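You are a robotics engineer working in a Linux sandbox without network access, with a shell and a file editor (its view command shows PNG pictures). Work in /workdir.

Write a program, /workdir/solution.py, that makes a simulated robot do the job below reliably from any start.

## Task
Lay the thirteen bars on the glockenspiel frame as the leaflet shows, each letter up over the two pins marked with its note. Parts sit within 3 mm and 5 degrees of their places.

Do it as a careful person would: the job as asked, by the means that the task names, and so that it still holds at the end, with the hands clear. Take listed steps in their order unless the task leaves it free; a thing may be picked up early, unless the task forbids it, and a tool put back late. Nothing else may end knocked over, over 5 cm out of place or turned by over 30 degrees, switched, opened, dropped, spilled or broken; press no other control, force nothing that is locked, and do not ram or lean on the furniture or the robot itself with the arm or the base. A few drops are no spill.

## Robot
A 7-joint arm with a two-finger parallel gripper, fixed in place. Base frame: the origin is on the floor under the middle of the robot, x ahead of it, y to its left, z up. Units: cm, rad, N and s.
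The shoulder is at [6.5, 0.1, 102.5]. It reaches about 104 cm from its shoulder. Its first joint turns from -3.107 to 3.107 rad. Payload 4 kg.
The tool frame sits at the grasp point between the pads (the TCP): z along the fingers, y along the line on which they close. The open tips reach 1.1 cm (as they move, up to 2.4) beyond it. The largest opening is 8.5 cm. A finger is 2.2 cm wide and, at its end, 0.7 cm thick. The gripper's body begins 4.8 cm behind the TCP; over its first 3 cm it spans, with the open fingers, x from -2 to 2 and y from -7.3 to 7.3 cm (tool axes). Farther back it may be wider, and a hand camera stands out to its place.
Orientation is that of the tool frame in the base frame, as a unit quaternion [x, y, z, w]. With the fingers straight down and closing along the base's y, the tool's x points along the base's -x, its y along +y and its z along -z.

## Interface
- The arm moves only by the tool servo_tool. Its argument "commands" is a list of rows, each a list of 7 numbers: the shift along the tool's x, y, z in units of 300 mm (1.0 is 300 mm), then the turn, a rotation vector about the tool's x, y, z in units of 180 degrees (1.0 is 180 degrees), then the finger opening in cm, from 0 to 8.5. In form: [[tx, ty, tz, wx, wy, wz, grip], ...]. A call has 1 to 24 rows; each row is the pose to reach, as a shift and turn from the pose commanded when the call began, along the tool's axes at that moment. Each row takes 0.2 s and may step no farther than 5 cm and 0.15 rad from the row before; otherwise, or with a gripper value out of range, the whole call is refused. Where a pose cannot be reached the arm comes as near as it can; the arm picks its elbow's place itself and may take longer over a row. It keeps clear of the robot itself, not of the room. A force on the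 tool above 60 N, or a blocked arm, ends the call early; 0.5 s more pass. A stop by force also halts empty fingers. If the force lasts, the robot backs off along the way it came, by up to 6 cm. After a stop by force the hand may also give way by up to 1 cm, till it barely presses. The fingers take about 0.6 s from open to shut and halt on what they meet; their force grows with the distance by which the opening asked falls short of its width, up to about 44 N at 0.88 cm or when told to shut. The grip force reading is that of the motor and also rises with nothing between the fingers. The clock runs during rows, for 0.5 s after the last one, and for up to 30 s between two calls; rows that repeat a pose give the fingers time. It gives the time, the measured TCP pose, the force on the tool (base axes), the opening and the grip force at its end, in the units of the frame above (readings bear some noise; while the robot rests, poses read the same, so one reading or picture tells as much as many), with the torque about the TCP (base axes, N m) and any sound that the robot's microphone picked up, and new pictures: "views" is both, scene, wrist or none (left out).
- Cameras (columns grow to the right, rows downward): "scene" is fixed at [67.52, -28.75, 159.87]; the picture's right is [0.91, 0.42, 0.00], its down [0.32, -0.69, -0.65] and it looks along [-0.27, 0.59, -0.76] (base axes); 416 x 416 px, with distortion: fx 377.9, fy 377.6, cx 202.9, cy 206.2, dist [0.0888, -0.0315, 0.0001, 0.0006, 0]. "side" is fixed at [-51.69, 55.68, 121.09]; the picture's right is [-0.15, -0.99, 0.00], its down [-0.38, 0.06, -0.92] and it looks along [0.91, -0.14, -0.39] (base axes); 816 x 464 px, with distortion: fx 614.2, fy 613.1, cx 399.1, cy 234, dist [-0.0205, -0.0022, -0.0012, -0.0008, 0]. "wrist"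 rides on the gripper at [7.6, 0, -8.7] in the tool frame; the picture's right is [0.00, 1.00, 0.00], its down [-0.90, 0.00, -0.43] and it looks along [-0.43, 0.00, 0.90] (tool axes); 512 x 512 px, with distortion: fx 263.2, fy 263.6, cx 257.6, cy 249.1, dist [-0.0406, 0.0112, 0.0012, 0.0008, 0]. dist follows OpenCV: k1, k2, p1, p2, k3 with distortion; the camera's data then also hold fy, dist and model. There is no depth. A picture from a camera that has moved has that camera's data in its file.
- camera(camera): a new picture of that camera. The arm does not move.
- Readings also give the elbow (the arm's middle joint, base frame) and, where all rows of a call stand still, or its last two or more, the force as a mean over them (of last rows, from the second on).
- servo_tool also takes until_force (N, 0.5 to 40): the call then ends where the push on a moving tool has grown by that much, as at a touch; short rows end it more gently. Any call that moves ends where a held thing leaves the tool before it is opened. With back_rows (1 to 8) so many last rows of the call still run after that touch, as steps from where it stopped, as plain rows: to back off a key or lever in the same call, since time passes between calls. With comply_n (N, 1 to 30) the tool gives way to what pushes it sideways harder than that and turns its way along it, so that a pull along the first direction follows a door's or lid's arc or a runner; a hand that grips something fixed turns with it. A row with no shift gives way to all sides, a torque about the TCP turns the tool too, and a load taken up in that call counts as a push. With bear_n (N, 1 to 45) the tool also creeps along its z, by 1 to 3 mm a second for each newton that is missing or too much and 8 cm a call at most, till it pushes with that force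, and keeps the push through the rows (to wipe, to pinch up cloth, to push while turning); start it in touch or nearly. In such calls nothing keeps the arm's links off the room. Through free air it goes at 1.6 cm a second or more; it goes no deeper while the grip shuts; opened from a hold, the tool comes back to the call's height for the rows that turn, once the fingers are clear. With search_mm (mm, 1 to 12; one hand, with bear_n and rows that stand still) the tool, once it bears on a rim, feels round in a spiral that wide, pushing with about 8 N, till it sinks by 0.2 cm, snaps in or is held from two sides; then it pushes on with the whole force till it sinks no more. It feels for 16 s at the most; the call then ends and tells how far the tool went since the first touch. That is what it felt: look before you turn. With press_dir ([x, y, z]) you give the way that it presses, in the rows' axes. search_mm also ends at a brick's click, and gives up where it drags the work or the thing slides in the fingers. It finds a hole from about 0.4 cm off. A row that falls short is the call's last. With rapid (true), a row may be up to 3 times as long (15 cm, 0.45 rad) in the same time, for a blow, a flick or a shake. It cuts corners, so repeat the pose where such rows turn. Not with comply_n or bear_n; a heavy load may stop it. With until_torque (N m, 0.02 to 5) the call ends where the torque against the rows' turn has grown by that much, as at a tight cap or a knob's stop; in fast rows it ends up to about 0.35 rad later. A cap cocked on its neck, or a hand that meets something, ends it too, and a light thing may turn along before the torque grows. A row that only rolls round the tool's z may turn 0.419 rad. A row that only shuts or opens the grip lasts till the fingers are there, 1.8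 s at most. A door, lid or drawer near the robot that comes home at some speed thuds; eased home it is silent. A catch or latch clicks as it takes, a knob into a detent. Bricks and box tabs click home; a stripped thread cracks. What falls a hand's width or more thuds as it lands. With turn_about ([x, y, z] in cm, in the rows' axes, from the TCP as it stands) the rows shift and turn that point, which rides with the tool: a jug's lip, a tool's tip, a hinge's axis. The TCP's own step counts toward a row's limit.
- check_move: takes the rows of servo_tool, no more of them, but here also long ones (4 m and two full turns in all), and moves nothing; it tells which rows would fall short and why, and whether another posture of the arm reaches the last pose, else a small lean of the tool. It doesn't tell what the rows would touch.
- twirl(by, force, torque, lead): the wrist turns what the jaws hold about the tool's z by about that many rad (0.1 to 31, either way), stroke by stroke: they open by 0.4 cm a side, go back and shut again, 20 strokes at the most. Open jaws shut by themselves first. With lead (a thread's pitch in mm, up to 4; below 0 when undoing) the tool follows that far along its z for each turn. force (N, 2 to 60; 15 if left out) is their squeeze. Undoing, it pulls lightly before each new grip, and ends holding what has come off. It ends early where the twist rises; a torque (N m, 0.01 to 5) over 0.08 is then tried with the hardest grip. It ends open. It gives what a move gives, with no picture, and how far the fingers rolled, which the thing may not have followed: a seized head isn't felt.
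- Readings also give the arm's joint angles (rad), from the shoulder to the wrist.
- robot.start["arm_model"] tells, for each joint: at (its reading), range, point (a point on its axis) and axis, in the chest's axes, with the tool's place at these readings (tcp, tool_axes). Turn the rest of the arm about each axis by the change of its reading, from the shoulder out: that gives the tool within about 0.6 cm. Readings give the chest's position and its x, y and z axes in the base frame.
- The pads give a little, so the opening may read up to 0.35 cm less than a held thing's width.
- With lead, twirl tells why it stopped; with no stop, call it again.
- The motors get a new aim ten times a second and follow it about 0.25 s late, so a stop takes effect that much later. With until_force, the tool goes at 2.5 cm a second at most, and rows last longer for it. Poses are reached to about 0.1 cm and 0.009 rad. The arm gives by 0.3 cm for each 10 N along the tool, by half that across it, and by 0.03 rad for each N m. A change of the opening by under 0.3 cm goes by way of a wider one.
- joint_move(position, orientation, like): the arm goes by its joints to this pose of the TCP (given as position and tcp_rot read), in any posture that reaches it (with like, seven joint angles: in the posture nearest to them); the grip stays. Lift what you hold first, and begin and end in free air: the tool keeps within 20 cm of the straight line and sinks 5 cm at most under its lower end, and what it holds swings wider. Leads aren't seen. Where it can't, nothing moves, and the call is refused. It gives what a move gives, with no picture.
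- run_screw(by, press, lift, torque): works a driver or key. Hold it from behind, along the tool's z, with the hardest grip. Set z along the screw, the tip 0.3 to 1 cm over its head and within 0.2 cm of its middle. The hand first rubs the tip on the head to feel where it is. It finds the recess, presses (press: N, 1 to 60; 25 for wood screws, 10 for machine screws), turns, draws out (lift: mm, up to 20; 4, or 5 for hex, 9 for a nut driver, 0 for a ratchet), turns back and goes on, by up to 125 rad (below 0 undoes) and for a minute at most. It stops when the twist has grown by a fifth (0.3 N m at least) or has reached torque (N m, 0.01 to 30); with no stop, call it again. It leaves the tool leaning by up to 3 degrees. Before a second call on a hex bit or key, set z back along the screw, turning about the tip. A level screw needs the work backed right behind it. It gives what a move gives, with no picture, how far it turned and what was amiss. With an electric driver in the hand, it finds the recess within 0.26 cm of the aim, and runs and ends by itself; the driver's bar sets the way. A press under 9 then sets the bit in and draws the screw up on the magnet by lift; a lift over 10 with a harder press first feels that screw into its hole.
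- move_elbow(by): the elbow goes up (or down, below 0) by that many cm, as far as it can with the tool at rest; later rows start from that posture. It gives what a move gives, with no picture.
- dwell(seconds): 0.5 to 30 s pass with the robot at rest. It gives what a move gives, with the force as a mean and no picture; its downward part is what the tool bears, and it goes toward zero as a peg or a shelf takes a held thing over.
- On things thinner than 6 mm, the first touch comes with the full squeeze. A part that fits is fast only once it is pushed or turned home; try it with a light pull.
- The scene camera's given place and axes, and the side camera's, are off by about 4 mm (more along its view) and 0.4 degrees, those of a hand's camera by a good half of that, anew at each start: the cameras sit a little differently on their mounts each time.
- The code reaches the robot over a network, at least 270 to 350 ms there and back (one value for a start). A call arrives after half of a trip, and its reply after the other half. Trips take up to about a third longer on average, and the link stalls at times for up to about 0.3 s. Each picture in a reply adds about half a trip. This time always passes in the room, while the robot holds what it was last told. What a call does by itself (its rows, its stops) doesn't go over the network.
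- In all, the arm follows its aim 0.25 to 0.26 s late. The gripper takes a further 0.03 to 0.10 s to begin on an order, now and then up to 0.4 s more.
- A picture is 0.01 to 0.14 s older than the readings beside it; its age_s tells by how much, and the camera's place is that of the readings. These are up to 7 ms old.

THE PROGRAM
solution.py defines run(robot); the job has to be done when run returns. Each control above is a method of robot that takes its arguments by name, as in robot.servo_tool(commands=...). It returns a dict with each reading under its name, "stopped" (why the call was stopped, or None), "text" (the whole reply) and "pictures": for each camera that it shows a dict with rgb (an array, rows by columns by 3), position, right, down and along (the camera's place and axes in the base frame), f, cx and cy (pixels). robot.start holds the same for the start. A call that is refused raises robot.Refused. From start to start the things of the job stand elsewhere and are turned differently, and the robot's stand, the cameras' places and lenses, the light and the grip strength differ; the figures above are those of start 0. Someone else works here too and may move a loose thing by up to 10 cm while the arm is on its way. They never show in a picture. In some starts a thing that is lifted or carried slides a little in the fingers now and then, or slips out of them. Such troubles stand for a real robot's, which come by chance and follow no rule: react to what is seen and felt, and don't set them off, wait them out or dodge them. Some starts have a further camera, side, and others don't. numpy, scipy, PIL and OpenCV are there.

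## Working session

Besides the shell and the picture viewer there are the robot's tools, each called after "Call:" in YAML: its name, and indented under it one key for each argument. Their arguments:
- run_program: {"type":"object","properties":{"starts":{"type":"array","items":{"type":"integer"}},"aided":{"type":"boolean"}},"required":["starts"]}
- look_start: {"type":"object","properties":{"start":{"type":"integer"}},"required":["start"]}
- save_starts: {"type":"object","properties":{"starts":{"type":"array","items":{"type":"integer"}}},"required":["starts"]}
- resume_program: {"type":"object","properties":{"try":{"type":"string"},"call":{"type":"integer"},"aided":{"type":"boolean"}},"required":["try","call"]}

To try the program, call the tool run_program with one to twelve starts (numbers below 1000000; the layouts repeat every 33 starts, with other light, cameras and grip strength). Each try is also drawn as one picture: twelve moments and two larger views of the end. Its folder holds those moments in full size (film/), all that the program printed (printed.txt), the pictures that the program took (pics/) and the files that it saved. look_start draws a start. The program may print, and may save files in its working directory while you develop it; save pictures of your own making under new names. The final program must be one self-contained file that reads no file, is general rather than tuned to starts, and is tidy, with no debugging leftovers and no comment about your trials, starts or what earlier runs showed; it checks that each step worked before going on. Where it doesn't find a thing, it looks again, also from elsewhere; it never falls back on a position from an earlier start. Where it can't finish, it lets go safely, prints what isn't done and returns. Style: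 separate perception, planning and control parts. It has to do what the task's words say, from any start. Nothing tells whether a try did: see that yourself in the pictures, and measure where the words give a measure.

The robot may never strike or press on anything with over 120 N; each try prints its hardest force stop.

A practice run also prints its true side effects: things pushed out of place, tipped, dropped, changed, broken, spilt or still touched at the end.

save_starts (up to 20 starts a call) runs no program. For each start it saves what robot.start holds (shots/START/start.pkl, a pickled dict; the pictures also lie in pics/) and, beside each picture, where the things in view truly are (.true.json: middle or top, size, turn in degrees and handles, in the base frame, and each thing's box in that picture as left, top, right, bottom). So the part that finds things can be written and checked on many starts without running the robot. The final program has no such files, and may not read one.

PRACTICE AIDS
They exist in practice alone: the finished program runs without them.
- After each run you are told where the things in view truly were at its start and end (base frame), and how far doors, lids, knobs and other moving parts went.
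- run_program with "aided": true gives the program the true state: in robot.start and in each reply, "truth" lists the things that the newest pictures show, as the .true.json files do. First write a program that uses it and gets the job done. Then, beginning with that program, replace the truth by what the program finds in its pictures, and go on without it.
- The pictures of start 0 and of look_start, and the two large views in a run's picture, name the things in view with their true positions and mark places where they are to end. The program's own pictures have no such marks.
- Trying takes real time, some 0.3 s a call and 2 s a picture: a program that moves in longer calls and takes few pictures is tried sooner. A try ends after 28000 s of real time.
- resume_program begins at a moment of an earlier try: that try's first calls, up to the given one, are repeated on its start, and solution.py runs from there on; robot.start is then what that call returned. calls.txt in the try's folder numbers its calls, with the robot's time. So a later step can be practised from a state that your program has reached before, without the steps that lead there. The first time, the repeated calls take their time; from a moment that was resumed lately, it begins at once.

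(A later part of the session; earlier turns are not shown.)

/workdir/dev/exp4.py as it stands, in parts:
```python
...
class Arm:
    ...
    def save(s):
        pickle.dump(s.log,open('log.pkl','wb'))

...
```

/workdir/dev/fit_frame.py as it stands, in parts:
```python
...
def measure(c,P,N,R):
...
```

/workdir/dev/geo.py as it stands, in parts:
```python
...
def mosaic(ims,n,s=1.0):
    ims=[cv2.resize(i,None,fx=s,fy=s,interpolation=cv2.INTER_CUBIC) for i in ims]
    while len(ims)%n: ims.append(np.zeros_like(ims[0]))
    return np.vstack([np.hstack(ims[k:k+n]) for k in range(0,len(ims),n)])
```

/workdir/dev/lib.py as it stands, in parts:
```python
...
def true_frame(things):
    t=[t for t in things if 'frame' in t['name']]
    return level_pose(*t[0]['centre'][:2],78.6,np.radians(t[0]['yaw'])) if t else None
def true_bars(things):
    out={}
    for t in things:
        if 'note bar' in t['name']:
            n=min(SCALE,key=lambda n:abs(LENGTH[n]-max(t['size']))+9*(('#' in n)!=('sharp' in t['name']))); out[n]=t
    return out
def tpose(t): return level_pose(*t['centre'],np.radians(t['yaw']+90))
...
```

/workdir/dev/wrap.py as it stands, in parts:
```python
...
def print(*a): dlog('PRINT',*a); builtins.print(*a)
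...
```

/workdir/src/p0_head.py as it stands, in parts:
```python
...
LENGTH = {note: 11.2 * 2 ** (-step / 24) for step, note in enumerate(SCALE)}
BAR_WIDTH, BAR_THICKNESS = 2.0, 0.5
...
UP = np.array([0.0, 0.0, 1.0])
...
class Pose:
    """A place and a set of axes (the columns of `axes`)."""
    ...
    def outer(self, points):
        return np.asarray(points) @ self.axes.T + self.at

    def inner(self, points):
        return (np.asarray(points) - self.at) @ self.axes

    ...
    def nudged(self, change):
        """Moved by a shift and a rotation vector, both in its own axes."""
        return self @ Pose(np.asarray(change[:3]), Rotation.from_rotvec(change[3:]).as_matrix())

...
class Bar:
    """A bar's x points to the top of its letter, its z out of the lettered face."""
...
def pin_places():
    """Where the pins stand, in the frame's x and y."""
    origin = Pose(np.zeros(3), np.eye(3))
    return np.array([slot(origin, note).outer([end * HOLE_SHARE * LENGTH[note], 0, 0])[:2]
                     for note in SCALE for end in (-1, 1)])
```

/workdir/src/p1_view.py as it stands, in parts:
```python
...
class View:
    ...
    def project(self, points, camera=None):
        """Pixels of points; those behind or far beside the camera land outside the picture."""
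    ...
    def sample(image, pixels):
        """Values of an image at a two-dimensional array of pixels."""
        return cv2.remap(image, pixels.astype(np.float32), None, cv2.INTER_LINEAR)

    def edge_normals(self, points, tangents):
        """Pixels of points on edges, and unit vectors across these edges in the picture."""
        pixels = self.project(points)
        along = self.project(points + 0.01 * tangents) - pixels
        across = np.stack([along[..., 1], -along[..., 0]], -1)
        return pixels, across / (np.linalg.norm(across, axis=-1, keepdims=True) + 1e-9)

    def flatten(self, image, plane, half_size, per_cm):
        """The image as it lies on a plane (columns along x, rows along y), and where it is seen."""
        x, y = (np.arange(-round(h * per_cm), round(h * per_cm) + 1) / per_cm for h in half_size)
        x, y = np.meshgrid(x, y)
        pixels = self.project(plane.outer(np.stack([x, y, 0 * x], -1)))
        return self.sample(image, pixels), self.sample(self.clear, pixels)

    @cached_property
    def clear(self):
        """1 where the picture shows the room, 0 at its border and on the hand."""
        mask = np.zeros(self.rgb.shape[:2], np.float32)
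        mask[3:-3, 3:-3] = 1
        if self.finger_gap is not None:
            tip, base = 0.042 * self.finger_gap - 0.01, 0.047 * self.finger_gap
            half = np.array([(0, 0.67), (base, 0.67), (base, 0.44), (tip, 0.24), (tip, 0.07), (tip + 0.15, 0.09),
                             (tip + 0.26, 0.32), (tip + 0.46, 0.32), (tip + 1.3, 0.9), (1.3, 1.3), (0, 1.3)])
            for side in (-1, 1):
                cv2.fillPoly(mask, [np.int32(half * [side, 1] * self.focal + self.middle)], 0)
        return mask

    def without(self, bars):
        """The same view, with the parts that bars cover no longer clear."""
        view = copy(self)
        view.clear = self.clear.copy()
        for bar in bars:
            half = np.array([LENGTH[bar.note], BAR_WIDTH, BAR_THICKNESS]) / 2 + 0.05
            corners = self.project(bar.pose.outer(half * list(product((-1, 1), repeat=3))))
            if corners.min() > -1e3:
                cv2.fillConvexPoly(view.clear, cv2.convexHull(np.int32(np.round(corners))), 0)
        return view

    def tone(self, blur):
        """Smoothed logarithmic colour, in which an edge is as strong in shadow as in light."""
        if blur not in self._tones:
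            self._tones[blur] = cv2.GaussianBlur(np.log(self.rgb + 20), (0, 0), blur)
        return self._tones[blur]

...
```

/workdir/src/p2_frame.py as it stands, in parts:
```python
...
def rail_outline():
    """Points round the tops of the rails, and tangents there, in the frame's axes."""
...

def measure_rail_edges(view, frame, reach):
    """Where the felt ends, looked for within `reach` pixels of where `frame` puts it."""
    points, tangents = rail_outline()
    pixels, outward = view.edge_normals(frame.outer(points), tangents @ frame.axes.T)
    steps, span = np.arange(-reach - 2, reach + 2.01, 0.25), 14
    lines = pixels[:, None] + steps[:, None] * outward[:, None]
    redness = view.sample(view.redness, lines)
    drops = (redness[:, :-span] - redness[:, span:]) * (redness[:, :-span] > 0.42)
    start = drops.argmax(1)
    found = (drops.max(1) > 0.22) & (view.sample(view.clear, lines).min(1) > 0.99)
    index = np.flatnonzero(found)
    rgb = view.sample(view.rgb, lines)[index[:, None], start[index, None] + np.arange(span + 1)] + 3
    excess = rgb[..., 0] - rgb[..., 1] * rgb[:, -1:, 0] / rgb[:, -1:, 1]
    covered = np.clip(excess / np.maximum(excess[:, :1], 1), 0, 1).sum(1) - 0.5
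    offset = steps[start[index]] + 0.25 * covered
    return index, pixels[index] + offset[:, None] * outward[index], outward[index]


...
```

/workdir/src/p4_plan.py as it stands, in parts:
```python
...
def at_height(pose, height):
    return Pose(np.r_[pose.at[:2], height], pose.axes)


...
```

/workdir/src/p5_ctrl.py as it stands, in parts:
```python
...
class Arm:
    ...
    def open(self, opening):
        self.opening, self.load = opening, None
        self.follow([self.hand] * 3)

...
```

```bash
cd /workdir; cat src/p5_ctrl.py; cat dev/build.sh dev/wrap.py dev/lib.py
```

```text
# =============================================================================
# Control
# =============================================================================

WIDE_OPEN = 8.5


class Setback(Exception):
    """A step did not work out."""


class Arm:
    """Moves the hand, and keeps the robot's latest readings."""

    def __init__(self, robot):
        self.robot = robot
        self.opening = WIDE_OPEN
        self.load = None                      # width of what the fingers should be holding
        self.mount_error = np.zeros(6)
        self.take(robot.start)

    def take(self, reply):
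        self.reply = reply
        tcp = Pose(np.array(reply["position"], float), Rotation.from_quat(reply["tcp_rot"]).as_matrix())
        self.hand = tcp.shifted(TIP_LENGTH * tcp.axes[:, 2])

    def view(self, camera="wrist"):
        """A camera's picture with the hand where it is."""
        if camera not in self.reply.get("pictures", {}):
            self.reply["pictures"] = self.robot.camera(camera=camera)["pictures"]
        picture = self.reply["pictures"][camera]
        return View(picture, self.reply["finger_gap"], self.mount_error) if camera == "wrist" else View(picture)

    def path(self, waypoints, step):
        poses, start = [], self.hand
        for end in waypoints:
            swing = Rotation.from_matrix(start.axes.T @ end.axes).as_rotvec()
            count = int(max(np.linalg.norm(end.at - start.at) / step, np.linalg.norm(swing) / 0.12) + 1)
            poses += [start.nudged(np.r_[0, 0, 0, share * swing]).shifted(share * (end.at - start.at))
                      for share in np.arange(1, count + 1) / count]
            start = end
        return poses

    def follow(self, poses, look=False, **options):
        """Sends poses as rows.  Returns whether all of them ran."""
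        tip = Pose(TIP_LENGTH * UP, np.eye(3))
        for first in range(0, len(poses), 24):
            changes = [tip @ self.hand.inverse() @ pose @ tip.inverse() for pose in poses[first:first + 24]]
            rows = [np.r_[c.at / 30, Rotation.from_matrix(c.axes).as_rotvec() / np.pi, self.opening].tolist()
                    for c in changes]
            views = "wrist" if look and first + 24 >= len(poses) else "none"
            try:
                self.take(self.robot.servo_tool(commands=rows, views=views, **options))
            except self.robot.Refused as refusal:
                raise Setback(f"a move was refused: {refusal}") from None
            if self.load and self.reply["finger_gap"] < self.load - 0.35:
                self.load = None
                raise Setback("the bar slipped out of the fingers")
            if self.reply["stopped"]:
                return False
        return True

    def move(self, *waypoints, step=3.0, look=False):
        """Goes through free air, and checks that the hand arrived."""
        goal = waypoints[-1]
        if goal is None:
            raise Setback("a place is out of reach")
        poses = self.path(waypoints, step)
        self.follow(poses + poses[-1:] * look, look)
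        miss = goal.inverse() @ self.hand
        if np.linalg.norm(miss.at) > 0.6 or Rotation.from_matrix(miss.axes).magnitude() > 0.06:
            raise Setback(f"the hand did not arrive: {self.reply['stopped'] or 'out of reach'}")

    def feel(self, goal, force=4.0, step=0.3):
        """Goes slowly towards a pose until the hand touches.  Returns how far it stopped short."""
        self.follow(self.path([goal], step), until_force=force)
        return np.linalg.norm(goal.at - self.hand.at)

    def rise(self, height):
        if self.hand.at[2] < height - 0.3:
            self.move(at_height(self.hand, height), step=2.0)

    def open(self, opening):
        self.opening, self.load = opening, None
        self.follow([self.hand] * 3)

    def shut_on(self, width, squeeze=1.0):
        self.opening = max(width - squeeze, 0.0)
        self.follow([self.hand] * 4)
        if abs(self.reply["finger_gap"] - width) > 0.3:
            raise Setback("the fingers did not close on a bar")
        self.load = width


class Job:
    """Finds the frame and the bars, and lays the bars one by one."""

    def __init__(self, robot):
        self.arm = Arm(robot)
        self.cameras = list(robot.start["pictures"])
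        self.planner = Planner(np.add(robot.start["chest position"], robot.start["arm_model"]["point"][1]))
        self.frame = None
        self.bars = {}                        # note -> the bar as it was last seen
        self.missing = {}                     # note -> the place near which it went astray
        self.failed = []                      # grasps that did not get hold of the bar in work
        self.taken_at = None                  # the hand's pose where it took the bar that it holds

    @property
    def desk(self):
        return self.frame.at[2] - FELT_HEIGHT

    @property
    def ahead(self):
        return self.frame.heading + np.pi / 2

    @property
    def carry_height(self):
        return self.desk + 6.5

    def travel(self, goal, look=False):
        """Goes to a pose at a safe height, and to and from the frame by way of its open front."""
        if goal is None:
            raise Setback("a place is out of reach")
        height = self.carry_height
        start, end = (at_height(pose, max(pose.at[2], height)) for pose in (self.arm.hand, goal))
        waypoints = [start] if self.arm.hand.at[2] < height - 0.3 else []
        (x0, y0, _), (x1, y1, _) = self.frame.inner([start.at, end.at])
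        if max(abs(x0), abs(x1)) > 14 and min(abs(x0), abs(x1)) < 14 and (y0 if abs(x0) < 14 else y1) > -4:
            side = np.sign(x0 if abs(x0) > 14 else x1)
            corner = self.frame.outer([8 * side, -7, min(start.at[2], end.at[2]) - self.frame.at[2]])
            waypoints.append(Pose(corner, (start if abs(x0) < 14 else end).axes))
        if goal.at[2] < height - 0.3:
            waypoints.append(end)
        self.arm.move(*waypoints, goal, look=look)

    def look_from(self, hand):
        self.travel(hand, look=True)
        return self.arm.view()

    # ---- finding things ----

    def find_frame(self):
        """Looks for the frame with all cameras, and then along the arm's reach."""
        middle = np.r_[self.planner.shoulder[:2], USUAL_DESK_HEIGHT + FELT_HEIGHT]
        start = self.planner.bearing(self.arm.hand.at)
        for bearing in [None] + [start + swing for swing in (0, -0.6, 0.6, -1.2, 1.2)]:
            if bearing is not None:
                point = middle + turn("z", bearing) @ [40, 0, 25]
                self.arm.move(Pose(point, hand_axes(bearing, 0.3)), look=True)
            views = [self.arm.view(camera) for camera in self.cameras]
            self.frame, score = max((search_frame(view, middle, 90) for view in views), key=lambda found: found[1])
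            if score > 0.45 and self.measure_frame():
                return find_rests(views, self.frame.shifted((MAT_HEIGHT - FELT_HEIGHT) * UP), 55)
        raise Setback("the frame is nowhere to be seen")

    def measure_frame(self):
        """Measures the frame, and the hand camera's mounting, from several sides."""
        first = self.planner.viewpoint(self.frame.outer([0, -1, 0]), self.ahead, 13)
        if first is None:
            return False
        self.arm.move(at_height(first, max(first.at[2], self.arm.hand.at[2])), first, look=True)
        views = [self.arm.view()]
        frame, score = search_frame(views[0], self.frame.at, 14)
        if score < 0.3:
            return False
        self.frame = fit_frame(views, frame, (10, 6, 3))[0]
        for x, swing, lean, roll in ((-5, 0.9, 0.1, 0), (0, 0, 0.5, 0), (5, -0.9, 0.1, 0), (0, 0, 0.1, 0.35)):
            hand = self.planner.viewpoint(self.frame.outer([x, 0, 0]), self.ahead + swing, 9, lean, roll)
            if hand is not None:
                views.append(self.look_from(hand))
        frame, error, agreement = fit_frame(views, self.frame, (12, 8, 4, 2, 2), calibrate=True)
        if agreement < 0.7:
            return False
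        self.frame, self.arm.mount_error = frame, error
        return True

    def track_frame(self, view, *more_bars):
        """Updates the frame's pose from a picture.  Returns whether it stands where it is expected."""
        frame, _, agreement = fit_frame([view.without([*self.bars.values(), *more_bars])], self.frame)
        if agreement < 0.55 or np.linalg.norm(frame.at - self.frame.at) > 0.6:
            return False
        self.move_frame(frame)
        return True

    def move_frame(self, frame):
        for note, bar in self.bars.items():
            if is_seated(bar, self.frame):
                self.bars[note] = replace(bar, pose=frame @ self.frame.inverse() @ bar.pose)
        self.frame = frame

    def refind_frame(self):
        """Looks for the frame again, round the place where it stood."""
        for x in (0, -8, 8):
            view = self.look_from(self.planner.viewpoint(self.frame.outer([x, -3, 0]), self.ahead, 14))
            frame, score = search_frame(view, self.frame.at, 15)
            if score > 0.15:
                seated = [Bar(n, slot(frame, n)) for n, bar in self.bars.items() if is_seated(bar, self.frame)]
                frame, _, agreement = fit_frame([view.without(seated)], frame, (10, 6, 3, 2))
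                if agreement > 0.55:
                    return self.move_frame(frame)
        raise Setback("the frame is nowhere to be seen")

    def inspect(self, point, radius=15, height=10):
        """Looks at the bars round a point from three places."""
        plane = Pose(np.r_[point[:2], self.desk + REST_HEIGHT + BAR_THICKNESS], self.frame.axes)
        self.arm.opening = WIDE_OPEN
        hands = [self.planner.viewpoint(plane.outer([x, y, 0]), self.ahead, height, lean, roll)
                 for x, y, lean, roll in ((0, 0, 0.1, 0), (-2, 0, 0.3, 0.25), (2, 0, 0.1, -0.25))]
        if None in hands:
            return
        views = [self.look_from(hand) for hand in hands]
        for bar in find_bars(views, plane, radius, self.bars):
            self.bars[bar.note] = bar

    def search(self, note):
        """Looks for a bar near where it was last, and then all along the desk."""
        last = self.missing.get(note)
        places = [self.frame.outer([x, y, 0]) for x in (0, -22, 22, -42, 42) for y in (-13, 0)]
        if last is not None:
            places = [last] + sorted(places, key=lambda place: np.linalg.norm(place - last))
        for place in places:
            if note in self.bars:
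                return
            self.inspect(place)
        if note not in self.bars:
            raise Setback("the bar is nowhere to be seen")

    def lose_sight_of(self, note, place):
        self.bars.pop(note, None)
        x, y, _ = self.frame.inner(place)
        self.missing[note] = self.frame.outer([x, min(y, 5), 0])

    def bare_place(self, bar):
        """A place on the desk, in front of the frame if that is free, with room to turn a bar."""
        plane = self.frame @ Pose(np.array([0, -BOARD_HALF_SIZE[1] - 5, -FELT_HEIGHT]), np.eye(3))
        self.arm.opening = WIDE_OPEN
        views = [self.look_from(self.planner.viewpoint(plane.outer([x, -2, 0]), self.ahead, 13)) for x in (-3, 3)]
        place, bareness = find_bare_desk(views, plane, (10, 4), bar)
        if bareness < 0.5:
            raise Setback("there is no bare place on the desk")
        return Pose(place, plane.axes)

    # ---- handling a bar ----

    def plan_grasp(self, note):
        others = [bar for bar in self.bars.values() if bar.note != note]
        grasp = self.planner.grasp(self.bars[note], self.frame, others, self.failed)
        if grasp is None:
            raise Setback("the fingers find no room round the bar")
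        return grasp

    def look_closely(self, note, hand):
        """Looks at a bar from just over it.  Returns how it has moved since it was last seen."""
        bar, spread = self.bars[note], (0.3, 0.2, 0.04, 0.01, 0.01, 0.03)
        view = self.look_from(at_height(hand, max(bar.pose.at[2] + 4, self.desk + 5)))
        if bar.letter_score > LEGIBLE and bar.pose.axes[2, 2] > 0.9:
            seen = follow_bar([view], note, bar.pose, spread)
        else:
            pose, _, score = fit_bar([view], bar.pose, LENGTH[note], spread)
            seen = replace(bar, pose=pose) if score > 0.8 * CLEAR_OUTLINE else None
        if seen is None or np.linalg.norm(seen.pose.at - bar.pose.at) > 1.0:
            raise Setback("the bar is not where it was")
        self.bars[note] = seen
        return seen.pose @ bar.pose.inverse()

    def pick(self, note, grasp):
        """Takes a bar and lifts it.  Returns the bar's pose in the hand."""
        self.arm.opening = BAR_WIDTH + 1.2
        hand = self.look_closely(note, grasp.hand) @ grasp.hand
        self.arm.opening = grasp.opening
        self.arm.move(hand.shifted(2.2 * UP), step=1.5)
        self.failed.append(grasp)
        if self.arm.feel(hand) > grasp.spare + 0.1:
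            raise Setback("the fingers met something beside the bar")
        self.arm.shut_on(grasp.width)
        self.failed.pop()
        self.taken_at = self.arm.hand
        held = self.arm.hand.inverse() @ self.bars.pop(note).pose
        self.arm.rise(self.carry_height)
        return held

    def place(self, note, held):
        """Carries a bar to its pins, lowers it over them and lets go."""
        hover = (PIN_HEIGHT + 1.2) * UP
        for _ in range(5):
            view = self.look_from(slot(self.frame, note).shifted(hover) @ held.inverse())
            seen = follow_bar([view], note, self.arm.hand @ held, (0.2, 0.08, 0.2, 0.005, 0.04, 0.008))
            if seen is None:
                raise Setback("the bar does not sit in the fingers as it should")
            held = self.arm.hand.inverse() @ seen.pose
            if not self.track_frame(view, seen):
                self.refind_frame()
                continue
            seat = slot(self.frame, note) @ held.inverse()
            if np.linalg.norm((seat.at - self.arm.hand.at)[:2]) > 1.0:
                continue
            for _ in range(3):
                self.arm.move(seat.shifted((PIN_HEIGHT + 0.4) * UP), step=1.0)
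                if np.linalg.norm((seat.at - self.arm.hand.at)[:2]) < 0.08:
                    break
            lowest = self.frame.at[2] + 0.05 + corner_drop(seat)
            self.arm.feel(at_height(seat, max(seat.at[2] + 0.1, lowest)), step=0.25)
            if self.arm.hand.at[2] - seat.at[2] < PIN_HEIGHT - 0.3:
                self.arm.open(BAR_WIDTH + 0.4)
                self.arm.rise(self.frame.at[2] + 3)
                return
            self.arm.move(seat.shifted(hover), step=1.0)
        raise Setback("the bar does not go over its pins")

    def check_seats(self, notes, hand):
        """Looks whether bars lie on their pins; those that do not will be searched for."""
        view = self.look_from(hand)
        if not self.track_frame(view, *(Bar(note, slot(self.frame, note)) for note in notes)):
            self.refind_frame()
            view = self.arm.view()
        for note in notes:
            bar = follow_bar([view], note, slot(self.frame, note), (0.15, 0.1, 0.2, 0.02, 0.04, 0.02))
            if bar is not None and is_seated(bar, self.frame):
                self.bars[note] = bar
            else:
                self.lose_sight_of(note, slot(self.frame, note).at)

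    def set_down(self, hand):
        """Lowers the held bar to a pose, or until it touches, and lets go."""
        self.travel(hand and hand.shifted(2.5 * UP))
        opening = self.arm.load + 1.2
        self.arm.feel(at_height(hand, max(hand.at[2], self.desk + 0.05 + corner_drop(hand, opening))))
        self.arm.open(opening)
        self.arm.rise(self.carry_height)

    def flip(self, note):
        """Turns over a bar that lies face down on bare desk: up on its end, and down on its back."""
        heading, half = self.planner.flip_heading(self.bars[note]), LENGTH[note] / 2
        if heading is None:
            raise Setback("the hand cannot turn the bar over there")
        self.arm.opening = BAR_WIDTH + 1.2
        self.look_closely(note, Pose(self.bars[note].pose.at, hand_axes(heading)))
        middle = np.r_[self.bars[note].pose.at[:2], self.desk]
        self.arm.move(on_corner(middle + 4 * UP, heading, FLIP_LEANS[0]), on_corner(middle + UP, heading, FLIP_LEANS[0]))
        if self.arm.feel(on_corner(middle + 0.05 * UP, heading, FLIP_LEANS[0])) > 0.3:
            raise Setback("the fingers met something beside the bar")
        self.arm.shut_on(BAR_WIDTH, squeeze=0.7)
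        self.taken_at = None
        self.lose_sight_of(note, middle + turn("z", heading) @ [half, 0, 0])
        self.arm.move(*(on_corner(middle + (half + 1.3) * UP, heading, lean) for lean in (FLIP_LEANS[0], 0, FLIP_LEANS[1])),
                      step=2.0)
        self.arm.feel(on_corner(middle + (half - 1.5) * UP, heading, FLIP_LEANS[1]), force=2.5, step=0.4)
        corner = self.arm.hand.outer([-FINGER_HALF_WIDTH, 0, 0])
        self.arm.move(*flip_arc(corner, heading, half, self.desk), step=0.7)
        self.arm.open(BAR_WIDTH + 1.5)
        self.arm.rise(self.carry_height)

    def rearrange(self, note, grasp):
        """Brings a bar that lies awkwardly a step nearer to lying letter up, the right way round."""
        bar, place = self.bars[note], self.bare_place(self.bars[note])
        local = place.inverse() @ bar.pose
        if local.axes[2, 2] < -0.98 and abs(local.axes[0, 0]) > 0.96 and (np.abs(local.at) < (6, 2.5, 0.6)).all():
            return self.flip(note)
        hand = self.planner.set_down(bar, self.pick(note, grasp), place)
        self.set_down(hand)
        self.lose_sight_of(note, place.at)

    def back_off(self, note):
        """After a setback: puts back what the hand holds, and gets the fingers clear."""
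        if self.arm.load:
            self.set_down(self.taken_at or at_height(self.arm.hand, self.desk))
        elif self.arm.hand.at[2] < self.carry_height - 2:
            self.arm.open(max(self.arm.reply["finger_gap"] + 0.4, self.arm.opening))
        self.arm.rise(self.carry_height)
        self.lose_sight_of(note, self.bars[note].pose.at if note in self.bars else self.arm.hand.at)

    def lay(self, note):
        self.failed = []
        for _ in range(12):
            try:
                if note not in self.bars:
                    self.search(note)
                if is_seated(self.bars[note], self.frame):
                    return
                grasp = self.plan_grasp(note)
                if grasp.direct:
                    self.place(note, self.pick(note, grasp))
                    self.check_seats([note], self.planner.viewpoint(slot(self.frame, note).at, self.ahead, 4.5))
                else:
                    self.rearrange(note, grasp)
            except Setback as setback:
                print(f"{note}: {setback}")
                self.back_off(note)

    def unfinished(self):
        return [note for note in LEAFLET_ORDER if note not in self.bars or not is_seated(self.bars[note], self.frame)]

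    def review(self):
        """Looks over the laid bars once more, each half of the frame from above."""
        self.arm.opening = WIDE_OPEN
        laid = [note for note in SCALE if note not in self.unfinished()]
        for side in (-1, 1):
            self.check_seats([note for note in laid if np.copysign(1, COLUMN[note]) == side],
                             self.planner.viewpoint(self.frame.outer([5 * side, -1, 0]), self.ahead, 11))

    def work(self):
        for rest in self.find_frame():
            if len(self.bars) < len(SCALE) and self.frame.inner(rest)[1] < 5:
                self.inspect(rest)
        for _ in range(3):
            for note in self.unfinished():
                self.lay(note)
            self.review()
            if not self.unfinished():
                return


def run(robot):
    job = Job(robot)
    job.work()
    print("Not done:", job.unfinished()) if job.unfinished() else print("All thirteen bars lie on their pins.")
#!/bin/bash
cd /workdir; cat src/p*.py > solution.py; for f in "$@"; do cat dev/$f.py >> solution.py; done; python -c "import solution" && wc -l solution.py


# ---------------- development recorder (not part of the final program) ----------------
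import pickle, traceback, time, builtins
_LOG=[]; _REC=[]; _T0=time.process_time()
def dlog(*a): _LOG.append(' '.join(str(x) for x in a))
def print(*a): dlog('PRINT',*a); builtins.print(*a)
np.set_printoptions(precision=2,suppress=True,linewidth=200)
class _Proxy:
    def __init__(s,r): s._r=r; s.start=r.start; s.Refused=r.Refused; _REC.append(dict(r.start,tag='start')); s.truth={}; s.see(r.start)
    def see(s,o):
        for t in o.get('truth') or []:
            if 'note bar' in t['name']:
                n=min(SCALE,key=lambda n:abs(LENGTH[n]-max(t['size']))+9*(('#' in n)!=('sharp' in t['name']))); s.truth[n]=t
            elif 'frame' in t['name']: s.truth['frame']=t
    def __getattr__(s,k):
        def f(**kw):
            o=getattr(s._r,k)(**kw); s.see(o)
            st=[x.name for x in traceback.extract_stack() if x.name not in('f','w','follow','move','run','_run','work','<module>','<listcomp>','travel')]
            d=dict(o); d['tag']='/'.join(st[-3:]); d['kw']=kw; d['frame']=_JOB and _JOB[0].frame and (_JOB[0].frame.at,_JOB[0].frame.axes); d['mount']=_JOB and _JOB[0].arm.mount_error
            if not o.get('pictures'): d.pop('truth',None)
            _REC.append(d)
            if o.get('stopped'): dlog('   #%d'%(len(_REC)-1),d['tag'],'STOP',o['stopped'][:60],np.array(o['position']),o['force'],o['finger_gap'])
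            return o
        return f
_JOB=[]
def _cmp(b):
    t=_JOB[0].arm.robot.truth.get(b.note); s='%s %s h%.0f up%.2f o%.2f l%.2f'%(b.note,b.pose.at,np.degrees(b.pose.heading),b.pose.axes[2,2],b.outline_score,b.letter_score)
    if t: s+=' | err %s %.0f tilt %s'%(b.pose.at-t['centre'],np.degrees(wrap(b.pose.heading-np.radians(t['yaw']+90))),t['tilt'])
    return s
def _short(x):
    if isinstance(x,Bar): return _cmp(x)
    if isinstance(x,Pose): return 'P%s %s'%(x.at,np.degrees(Rotation.from_matrix(x.axes).as_euler('ZYX')).round(1))
    if isinstance(x,Grasp): return 'G(%s op%.1f sp%.2f %s)'%(_short(x.hand),x.opening,x.spare,x.direct)
    if isinstance(x,list) and x and isinstance(x[0],Bar): return ''.join('\n        '+_cmp(b) for b in x)
    if isinstance(x,tuple): return ' '.join(_short(y) for y in x)
    if isinstance(x,(float,np.floating)): return '%.2f'%x
    return str(x)
def _trace(owner,name):
    g=globals(); f=g[name] if owner is None else getattr(owner,name,None)
    if f is None: return
    def w(*a,**k):
        try: r=f(*a,**k)
        except Setback as e: dlog('#%d'%(len(_REC)-1),name,'FAILED',e); raise
        if name=='follow_bar' and k.get('retry') is False: return r
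        dlog('#%d'%(len(_REC)-1),name,*[x for x in a if isinstance(x,str)],'->',_short(r),'t=%.0f'%_REC[-1].get('clock',0)); return r
    if owner is None: g[name]=w
    else: setattr(owner,name,w)
for _n in('search_frame','fit_frame','follow_bar','find_bars','find_bare_desk'): _trace(None,_n)
for _n in('plan_grasp','pick','place','flip','set_down','bare_place'): _trace(Job,_n)
_trace(Arm,'feel')
_init=Job.__init__
def _i(s,r): _init(s,r); _JOB.append(s)
Job.__init__=_i
_run=run
def run(robot):
    del _LOG[:],_REC[:],_JOB[:]
    try: _run(_Proxy(robot))
    except Exception: dlog(traceback.format_exc()); builtins.print('CRASH')
    finally:
        dlog('cpu',time.process_time()-_T0)
        open('log.txt','w').write('\n'.join(_LOG)+'\n'); pickle.dump(_REC,open('log.pkl','wb'))
import sys,glob,pickle,time,json
sys.path.insert(0,'/workdir/dev')
from geo import save,mosaic
for f in sorted(glob.glob('/workdir/src/p*.py')): exec(compile(open(f).read(),f,'exec'))
np.set_printoptions(precision=3,suppress=True,linewidth=170)
def true_frame(things):
    t=[t for t in things if 'frame' in t['name']]
    return level_pose(*t[0]['centre'][:2],78.6,np.radians(t[0]['yaw'])) if t else None
def true_bars(things):
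    out={}
    for t in things:
        if 'note bar' in t['name']:
            n=min(SCALE,key=lambda n:abs(LENGTH[n]-max(t['size']))+9*(('#' in n)!=('sharp' in t['name']))); out[n]=t
    return out
def tpose(t): return level_pose(*t['centre'],np.radians(t['yaw']+90))
def wv(o,m=np.zeros(6)): return View(o['pictures']['wrist'],o['finger_gap'],m)
def draw(v,pose,L,im=None,col=(0,255,0),s=2):
    if im is None: im=cv2.resize(np.uint8(255*(v.rgb/255)**.7),None,fx=s,fy=s,interpolation=cv2.INTER_CUBIC)
    sh,off,t,w,f1,f2=bar_outline(); loc=off+(L*sh)[:,None]*[1,0,0]; d=pose.inner(v.camera.at)-loc
    vis=np.maximum((d*f1).sum(1),(d*f2).sum(1))>0
    for p in v.project(pose.outer(loc[vis])): cv2.circle(im,tuple(np.int32(((p+.5)*s-.5)*8).tolist()),8,col,-1,cv2.LINE_AA,3)
    return im
def drawf(v,fr,im,col=(0,255,255),s=2):
    P=list(fr.outer(rail_outline()[0]))
    for n in SCALE:
        for k in(-1,1): P.append(slot(fr,n).outer([k*HOLE_SHARE*LENGTH[n],0,0.9]))
    for p in v.project(np.array(P)): cv2.circle(im,tuple(np.int32(((p+.5)*s-.5)*8).tolist()),8,col,-1,cv2.LINE_AA,3)
    return im
def tool(o): return Pose(np.array(o['position']),Rotation.from_quat(o['tcp_rot']).as_matrix())
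```

```bash
cd /workdir; cat dev/t11.py; cat > dev/ld.py <<'E'
exec(open('/workdir/dev/lib.py').read())
def load(name):
    return pickle.load(open(f'/workdir/runs/{name}/log.pkl','rb'))
E
python - <<'E'
exec(open('/workdir/dev/ld.py').read())
R=load('012_start5')
print(len(R))
for i,o in enumerate(R):
    if o.get('pictures') and i>0:
        tf=true_frame(o.get('truth') or [])
        fr=o['frame']
        print(i,o['tag'],None if tf is None or fr is None else tf.inner(fr[0]), len(true_bars(o.get('truth') or [])))
E
```

```text
exec(open('/workdir/dev/lib.py').read())
ims=[]
for f,ks in (('012_start6',[18,116,195]),('012_start10',[169]),('012_start7',[18]),('012_start5',[181])):
    L=pickle.load(open(f'runs/{f}/log.pkl','rb'))
    for k in ks:
        while not L[k].get('pictures'): k+=1
        v=wv(L[k]); l=np.log(v.rgb+8); m=l[...,0]-2*l[...,1]+l[...,2]
        ims+=[np.dstack([np.uint8(np.clip((m+.6)*120,0,255))]*3)[:440]]
save('a.png',mosaic(ims,3))
298
1 _run_code/find_frame/measure_frame [-0.212 -0.071  0.   ] 13
2 find_frame/measure_frame/look_from [-0.095  0.149  0.   ] 13
3 find_frame/measure_frame/look_from [-0.095  0.149  0.   ] 13
4 find_frame/measure_frame/look_from [-0.095  0.149  0.   ] 13
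5 find_frame/measure_frame/look_from [-0.095  0.149  0.   ] 13
6 _run_code/inspect/look_from None 13
7 _run_code/inspect/look_from None 13
8 _run_code/inspect/look_from None 13
9 _run_code/inspect/look_from None 13
10 _run_code/inspect/look_from None 13
11 _run_code/inspect/look_from None 13
12 pick/look_closely/look_from None 13
17 lay/place/look_from [-0.     0.071 -0.068] 13
22 lay/check_seats/look_from [ 0.058  0.053 -0.068] 13
23 pick/look_closely/look_from None 13
28 lay/place/look_from [ 0.027  0.051 -0.068] 13
33 lay/check_seats/look_from [ 0.138 -0.022 -0.068] 13
34 pick/look_closely/look_from [ 0.027  0.055 -0.068] 13
39 lay/place/look_from [ 0.027  0.055 -0.068] 13
44 lay/check_seats/look_from [ 0.031  0.018 -0.068] 13
45 pick/look_closely/look_from None 13
50 lay/place/look_from [-0.028 -0.015 -0.068] 13
56 lay/check_seats/look_from [ 0.017  0.095 -0.068] 13
57 pick/look_closely/look_from None 13
62 lay/place/look_from [-0.012  0.1   -0.068] 13
69 lay/check_seats/look_from [-0.066  0.023 -0.068] 13
70 search/inspect/look_from [-0.037  0.036 -0.068] 13
71 search/inspect/look_from [-0.037  0.036 -0.068] 13
72 search/inspect/look_from [-0.037  0.036 -0.068] 13
73 search/inspect/look_from [-0.037  0.036 -0.068] 13
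74 search/inspect/look_from [-0.037  0.036 -0.068] 13
75 search/inspect/look_from [-0.037  0.036 -0.068] 13
76 search/inspect/look_from None 13
77 search/inspect/look_from [-0.037  0.036 -0.068] 13
78 search/inspect/look_from None 13
79 pick/look_closely/look_from None 13
84 lay/place/look_from [-0.037  0.036 -0.068] 13
91 lay/check_seats/look_from [ 0.016  0.007 -0.068] 13
92 search/inspect/look_from [ 0.324  0.052 -0.068] 13
93 search/inspect/look_from [ 0.324  0.052 -0.068] 13
94 search/inspect/look_from [ 0.324  0.052 -0.068] 13
95 pick/look_closely/look_from [ 0.324  0.052 -0.068] 13
100 lay/place/look_from [ 0.324  0.052 -0.068] 13
106 lay/check_seats/look_from [-0.046  0.024 -0.068] 13
107 pick/look_closely/look_from None 13
112 lay/place/look_from [ 0.007 -0.01  -0.068] 13
118 lay/check_seats/look_from [ 0.123  0.119 -0.068] 13
119 pick/look_closely/look_from None 13
124 lay/place/look_from [ 0.06   0.048 -0.068] 13
129 lay/check_seats/look_from [ 0.015  0.069 -0.068] 13
130 pick/look_closely/look_from None 13
135 lay/place/look_from [ 0.006  0.045 -0.068] 13
140 lay/check_seats/look_from [ 0.048  0.058 -0.068] 13
141 pick/look_closely/look_from None 13
146 lay/place/look_from [ 0.013  0.05  -0.068] 13
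152 lay/check_seats/look_from [ 0.     0.065 -0.068] 13
153 pick/look_closely/look_from None 13
158 lay/place/look_from [-0.036  0.092 -0.068] 13
163 lay/check_seats/look_from [ 0.084  0.023 -0.068] 13
164 pick/look_closely/look_from None 13
169 lay/place/look_from [ 0.024 -0.008 -0.068] 13
175 lay/check_seats/look_from [ 0.049  0.035 -0.068] 13
176 pick/look_closely/look_from None 13
181 lay/place/look_from [-0.017 -0.002 -0.068] 13
182 place/refind_frame/look_from [-0.017 -0.002 -0.068] 13
183 lay/place/look_from [-0.02  -0.019 -0.068] 13
188 lay/check_seats/look_from [-0.013  0.026 -0.068] 13
189 review/check_seats/look_from [-0.01   0.002 -0.068] 13
190 review/check_seats/look_from [ 0.039 -0.009 -0.068] 13
191 rearrange/bare_place/look_from [-0.099 -0.001 -0.068] 13
192 rearrange/bare_place/look_from [-0.099 -0.001 -0.068] 13
193 pick/look_closely/look_from [-0.099 -0.001 -0.068] 13
202 search/inspect/look_from [-0.099 -0.001 -0.068] 13
203 search/inspect/look_from [-0.099 -0.001 -0.068] 13
204 search/inspect/look_from [-0.099 -0.001 -0.068] 13
205 search/inspect/look_from [-0.099 -0.001 -0.068] 13
206 search/inspect/look_from [-0.099 -0.001 -0.068] 13
207 search/inspect/look_from [-0.099 -0.001 -0.068] 13
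208 search/inspect/look_from [-0.099 -0.001 -0.068] 13
209 search/inspect/look_from [-0.099 -0.001 -0.068] 13
210 search/inspect/look_from [-0.099 -0.001 -0.068] 13
211 pick/look_closely/look_from [-0.099 -0.001 -0.068] 13
216 lay/place/look_from [-0.099 -0.001 -0.068] 13
221 lay/check_seats/look_from [ 0.191 -0.027 -0.068] 13
222 search/inspect/look_from [ 0.532 -0.004 -0.068] 13
223 search/inspect/look_from [ 0.532 -0.004 -0.068] 13
224 search/inspect/look_from [ 0.532 -0.004 -0.068] 13
225 pick/look_closely/look_from [ 0.532 -0.004 -0.068] 13
231 search/inspect/look_from [ 0.602  0.067 -0.068] 13
232 search/inspect/look_from [ 0.602  0.067 -0.068] 13
233 search/inspect/look_from [ 0.602  0.067 -0.068] 13
234 pick/look_closely/look_from [ 0.602  0.067 -0.068] 13
239 lay/place/look_from [ 0.602  0.067 -0.068] 13
240 place/refind_frame/look_from [ 0.602  0.067 -0.068] 13
241 place/refind_frame/look_from [ 0.602  0.067 -0.068] 13
242 place/refind_frame/look_from [ 0.602  0.067 -0.068] 13
247 search/inspect/look_from [ 0.602  0.067 -0.068] 13
248 search/inspect/look_from [ 0.602  0.067 -0.068] 13
249 search/inspect/look_from [ 0.602  0.067 -0.068] 13
250 pick/look_closely/look_from [ 0.602  0.067 -0.068] 13
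255 lay/place/look_from [ 0.602  0.067 -0.068] 13
256 place/refind_frame/look_from [ 0.602  0.067 -0.068] 13
257 place/refind_frame/look_from [ 0.602  0.067 -0.068] 13
258 place/refind_frame/look_from [ 0.602  0.067 -0.068] 13
263 search/inspect/look_from [ 0.602  0.067 -0.068] 13
264 search/inspect/look_from [ 0.602  0.067 -0.068] 13
265 search/inspect/look_from [ 0.602  0.067 -0.068] 13
266 pick/look_closely/look_from [ 0.602  0.067 -0.068] 13
271 lay/place/look_from [ 0.602  0.067 -0.068] 13
277 lay/place/look_from [ 0.446  0.005 -0.068] 13
284 lay/check_seats/look_from [-0.06   0.069 -0.068] 13
285 review/check_seats/look_from [ 0.201  0.063 -0.068] 13
286 review/check_seats/look_from [ 0.053  0.071 -0.068] 13
287 pick/look_closely/look_from [ 0.003  0.064 -0.068] 13
293 search/inspect/look_from [-0.068 -0.007 -0.068] 13
294 search/inspect/look_from [-0.068 -0.007 -0.068] 13
295 search/inspect/look_from [-0.068 -0.007 -0.068] 13
296 review/check_seats/look_from [-0.068 -0.007 -0.068] 13
297 review/check_seats/look_from [ 0.03   0.007 -0.068] 13
```

```bash
cd /workdir; python - <<'E'
exec(open('/workdir/dev/ld.py').read())
ims=[]
for f,k in (('012_start5',181),('012_start6',18)):
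    R=load(f)
    while not R[k].get('pictures'): k+=1
    v=wv(R[k],R[k]['mount']); l=np.log(v.rgb+8); m=l[...,0]-2*l[...,1]+l[...,2]
    im=cv2.resize(np.uint8(255*(v.rgb/255)**.7),None,fx=1.5,fy=1.5,interpolation=cv2.INTER_CUBIC)
    ims+=[im[:600],cv2.resize(np.dstack([np.uint8(np.clip((m+.6)*120,0,255))]*3),None,fx=1.5,fy=1.5,interpolation=cv2.INTER_CUBIC)[:600]]
save('a.png',mosaic(ims,2))
E
```

```text
(no output)
```

View /workdir/dev/a.png

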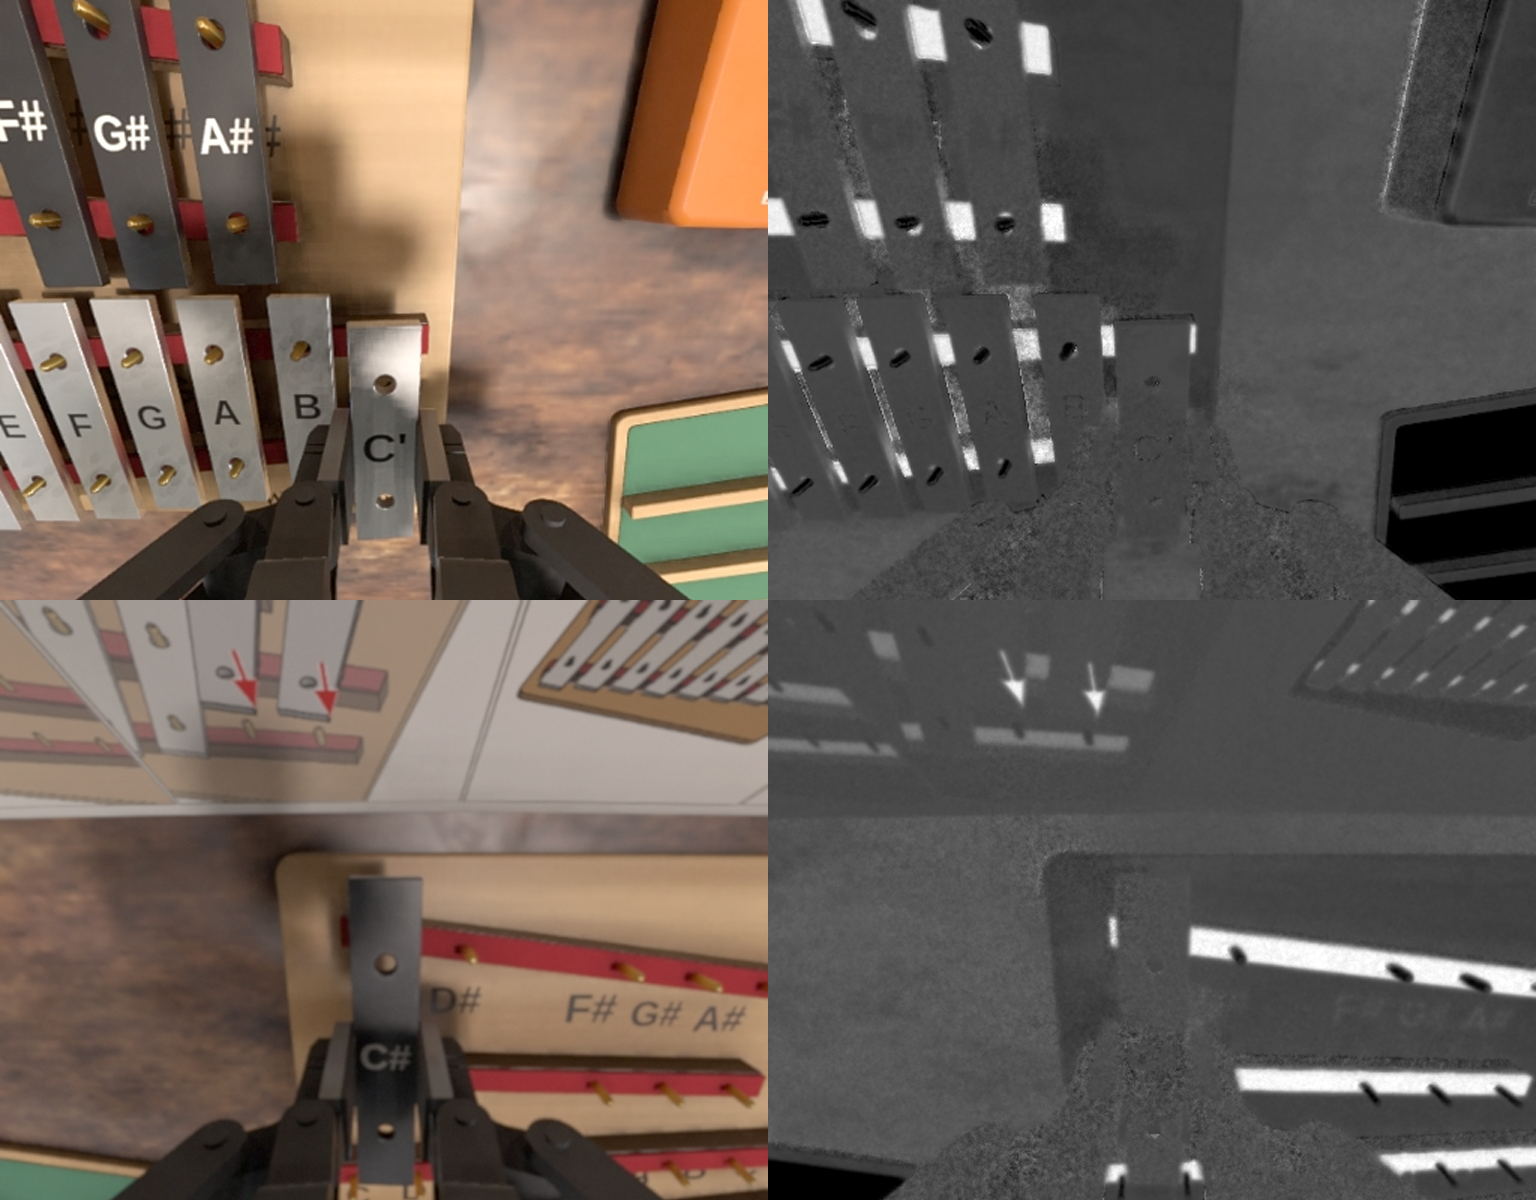

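```bash
cd /workdir; cp -r src src_v1; python - <<'E'
import re
p='src/p1_view.py'; s=open(p).read()
a=s.index('    def without(self, bars):'); b=s.index('    def tone(self, blur):')
s=s[:a]+'''    def shows(self, points, bars):
        """Which points are in the picture, and hidden neither by the hand nor by these bars."""
        shown = self.sample(self.clear, self.project(points)[None])[0] > 0.99
        for bar in bars:
            half = np.array([LENGTH[bar.note], BAR_WIDTH, BAR_THICKNESS]) / 2 + 0.05
            eye = bar.pose.inner(self.camera.at)
            way = bar.pose.inner(points) - eye + 1e-9
            enter, leave = np.sort([(-half - eye) / way, (half - eye) / way], axis=0)
            shown &= enter.max(1) > np.minimum(leave.min(1), 1)
        return shown

'''+s[b:]
s=s.replace('''    @cached_property
    def redness(self):''','''    @cached_property
    def crimson(self):
        """High on the frame's felt and low on its brass pins; near 0 on wood and on bars."""
        red, green, blue = cv2.split(self.rgb + 8)
        return np.log(red * blue / green ** 2)

    @cached_property
    def redness(self):''')
open(p,'w').write(s)
p='src/p2_frame.py'; s=open(p).read()
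a=s.index('def measure_rail_edges')
s=s[:a]+'''def measure_rail_edges(view, frame, bars, reach):
    """Where the felt ends, looked for within `reach` pixels of where `frame` puts it.

    Returns the points that should show (in the frame's axes), the pixels at which they were
    found (NaN if they were not), and the directions in which these were measured.
    """
    points, tangents = rail_outline()
    shown = view.shows(frame.outer(points), bars)
    pixels, outward = view.edge_normals(frame.outer(points), tangents @ frame.axes.T)
    steps, span = np.arange(-reach - 2, reach + 2.01, 0.25), 14
    lines = pixels[:, None] + steps[:, None] * outward[:, None]
    crimson = view.sample(view.crimson, lines)
    drops = (crimson[:, :-span] - crimson[:, span:]) * (crimson[:, :-span] > 0.4)
    start = drops.argmax(1)
    rgb = np.take_along_axis(view.sample(view.rgb, lines), (start[:, None] + np.arange(span + 1))[..., None], 1) + 3
    excess = rgb[..., 0] - rgb[..., 1] * rgb[:, -1:, 0] / rgb[:, -1:, 1]
    covered = np.clip(excess / np.maximum(excess[:, :1], 1), 0, 1).sum(1) - 0.5
    offset = np.where(drops.max(1) > 0.35, steps[start] + 0.25 * covered, np.nan)
    return points[shown], (pixels + offset[:, None] * outward)[shown], outward[shown]


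def measure_pins(view, frame, bars, reach):
    """The same as `measure_rail_edges`, for points on the pins' axes."""
    points = np.array([(x, y, z) for x, y in pin_places() for z in (0.7, 0.85, 1.0, 1.15)])
    shown = view.shows(frame.outer(points), bars)
    pixels, across = view.edge_normals(frame.outer(points), UP)
    steps, span = np.arange(-reach - 4, reach + 4.01, 0.25), 32
    crimson = view.sample(cv2.GaussianBlur(view.crimson, (0, 0), 0.7), pixels[:, None] + steps[:, None] * across[:, None])
    windows = np.lib.stride_tricks.sliding_window_view(crimson, span + 1, axis=1)
    depth = np.clip(np.minimum(windows[..., :1], windows[..., -1:]) - windows, 0, None)
    start = depth[..., span // 4:-span // 4].sum(2).argmax(1)
    depth = depth[np.arange(len(points)), start]
    middle = (depth ** 2 @ np.arange(span + 1)) / ((depth ** 2).sum(1) + 1e-9)
    offset = np.where(depth.max(1) > 0.12, steps[start] + 0.25 * middle, np.nan)
    return points[shown], (pixels + offset[:, None] * across)[shown], across[shown]


def fit_frame(views, frame, bars=(), reaches=(8, 4, 2), calibrate=False):
    """Fits the frame to its pins and to the edges of its rails, as far as `bars` leave them in sight.

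    With `calibrate`, the frame's height and the hand camera's mounting error are fitted too, and
    the views are corrected.  Returns the frame, that error, and the share of the points in sight
    that agree with the fit.
    """
    spread = np.array([1, 1, 0.1, 2, 0.3, 0.3, 0.3, 0.01, 0.01, 0.01])[:10 if calibrate else 3]

    def unpack(x):
        lift = x[3] if calibrate else 0
        cameras = [view.stated.nudged(x[4:]) if calibrate else view.camera for view in views]
        return frame.nudged([x[0], x[1], lift, 0, 0, x[2]]), cameras

    def misses(x, marks):
        pose, cameras = unpack(x)
        return np.concatenate([((view.project(pose.outer(points), camera) - pixels) * across).sum(1)
                               for view, camera, in_view in zip(views, cameras, marks)
                               for points, pixels, across in in_view])

    x = np.zeros(len(spread))
    for reach in reaches:
        marks = [[measure(view, unpack(x)[0], bars, reach) for measure in (measure_rail_edges, measure_pins)]
                 for view in views]
        x = least_squares(lambda x: np.r_[np.nan_to_num(misses(x, marks)), 0.3 * x / spread], x, x_scale=spread,
                          loss="cauchy", f_scale=max(0.4, reach / 4)).x
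        for view, camera in zip(views, unpack(x)[1]):
            view.camera = camera
    agree = np.abs(misses(x, marks)) < 1
    return unpack(x)[0], x[4:], agree.sum() / max(len(agree), 40)
'''
open(p,'w').write(s)
E
cat > dev/t12.py <<'E'
exec(open('/workdir/dev/ld.py').read())
rng=np.random.default_rng(0)
off=Pose(np.array([0.04,0.09,0]),np.eye(3))
for name in sys.argv[1:]:
    R=load(name)
    idx=[i for i,o in enumerate(R) if o.get('pictures') and 'measure_frame' in o['tag']][:5]
    views=[wv(R[i]) for i in idx]
    fr0=Pose(*R[idx[1]]['frame']); t0=time.time()
    fr,mount,ag=fit_frame(views,fr0,(),(12,8,4,2,2),True)
    tf=true_frame(R[idx[1]]['truth'])
    print(name,'cal',tf.inner(fr.at),np.degrees(fr.heading-tf.heading).round(2),mount,'old',R[20]['mount'],round(ag,2),round(time.time()-t0,1))
    res={}
    for i,o in enumerate(R):
        if o.get('pictures') and any(k in o['tag'] for k in('place/look','check_seats','refind')) and 'bare' not in o['tag']:
            tf=true_frame(o['truth']); 
            if tf is None: continue
            tf=at_height(tf,fr.at[2]); bars=[Bar(n,tpose(t)) for n,t in true_bars(o['truth']).items()]
            v=wv(o,mount)
            f,_,ag=fit_frame([v],tf.nudged([*rng.normal(0,.15,2),0,0,0,rng.normal(0,.01)]),bars)
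            res.setdefault(o['tag'].split('/')[1],[]).append([i,*tf.inner(f.at)[:2],np.degrees(f.heading-tf.heading),ag])
    for k,r in res.items():
        r=np.array(r); print('  ',k,len(r),'mean',r[:,1:].mean(0),'sd',r[:,1:].std(0),'maxdev',np.abs(r[:,1:4]-np.median(r[:,1:4],0)).max(0),'minag %.2f'%r[:,4].min(),int(r[r[:,4].argmin(),0]))
E
python dev/t12.py 012_start5 012_start6 012_start7 012_start10
```

```text
012_start5 cal [-0.005  0.064 -0.08 ] -0.09 [ 0.134  0.045  0.013 -0.001 -0.003  0.003] old [ 0.141  0.018 -0.01  -0.002 -0.003  0.002] 0.96 0.8
   place 20 mean [-0.018  0.027 -0.029  0.921] sd [0.025 0.032 0.108 0.038] maxdev [0.055 0.064 0.293] minag 0.83 135
   check_seats 22 mean [-0.012  0.02  -0.01   0.945] sd [0.028 0.037 0.137 0.032] maxdev [0.066 0.074 0.331] minag 0.87 190
   refind_frame 7 mean [-0.021  0.053 -0.038  0.897] sd [0.022 0.034 0.072 0.032] maxdev [0.035 0.087 0.137] minag 0.86 241
012_start6 cal [ 0.037  0.028 -0.078] -0.21 [-0.028 -0.303  0.087 -0.003  0.004  0.008] old [-0.004 -0.366  0.081 -0.005  0.003  0.006] 0.91 0.8
   place 60 mean [-0.008  0.03  -0.34   0.847] sd [0.033 0.042 0.135 0.049] maxdev [0.105 0.12  0.436] minag 0.69 133
   check_seats 15 mean [ 0.003  0.021 -0.3    0.857] sd [0.048 0.051 0.17  0.079] maxdev [0.111 0.122 0.393] minag 0.61 379
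   refind_frame 39 mean [ 0.006  0.019 -0.423  0.736] sd [0.017 0.034 0.097 0.022] maxdev [0.038 0.071 0.205] minag 0.68 310
012_start7 cal [-0.046  0.09  -0.051] -0.38 [ 0.152  0.073 -0.251  0.    -0.002  0.009] old [ 0.156  0.04  -0.248 -0.001 -0.002  0.009] 0.93 0.9
   place 39 mean [-0.035  0.011 -0.488  0.821] sd [0.048 0.044 0.155 0.088] maxdev [0.112 0.097 0.376] minag 0.67 247
   check_seats 15 mean [-0.007  0.041 -0.616  0.849] sd [0.039 0.048 0.219 0.079] maxdev [0.075 0.098 0.356] minag 0.63 299
   refind_frame 9 mean [ 0.01   0.081 -0.509  0.875] sd [0.009 0.023 0.107 0.067] maxdev [0.014 0.063 0.306] minag 0.69 300
012_start10 cal [ 0.055  0.121 -0.022] -0.02 [ 0.272  0.12  -0.249 -0.    -0.001 -0.007] old [ 0.3    0.11  -0.23  -0.001 -0.002 -0.002] 0.95 0.8
   place 16 mean [0.068 0.124 0.04  0.896] sd [0.048 0.03  0.075 0.029] maxdev [0.098 0.077 0.177] minag 0.83 124
   check_seats 15 mean [0.058 0.125 0.034 0.918] sd [0.049 0.03  0.107 0.056] maxdev [0.139 0.052 0.23 ] minag 0.76 169
   refind_frame 5 mean [ 0.001  0.118 -0.019  0.815] sd [0.02  0.012 0.022 0.037] maxdev [0.027 0.027 0.042] minag 0.77 171
```

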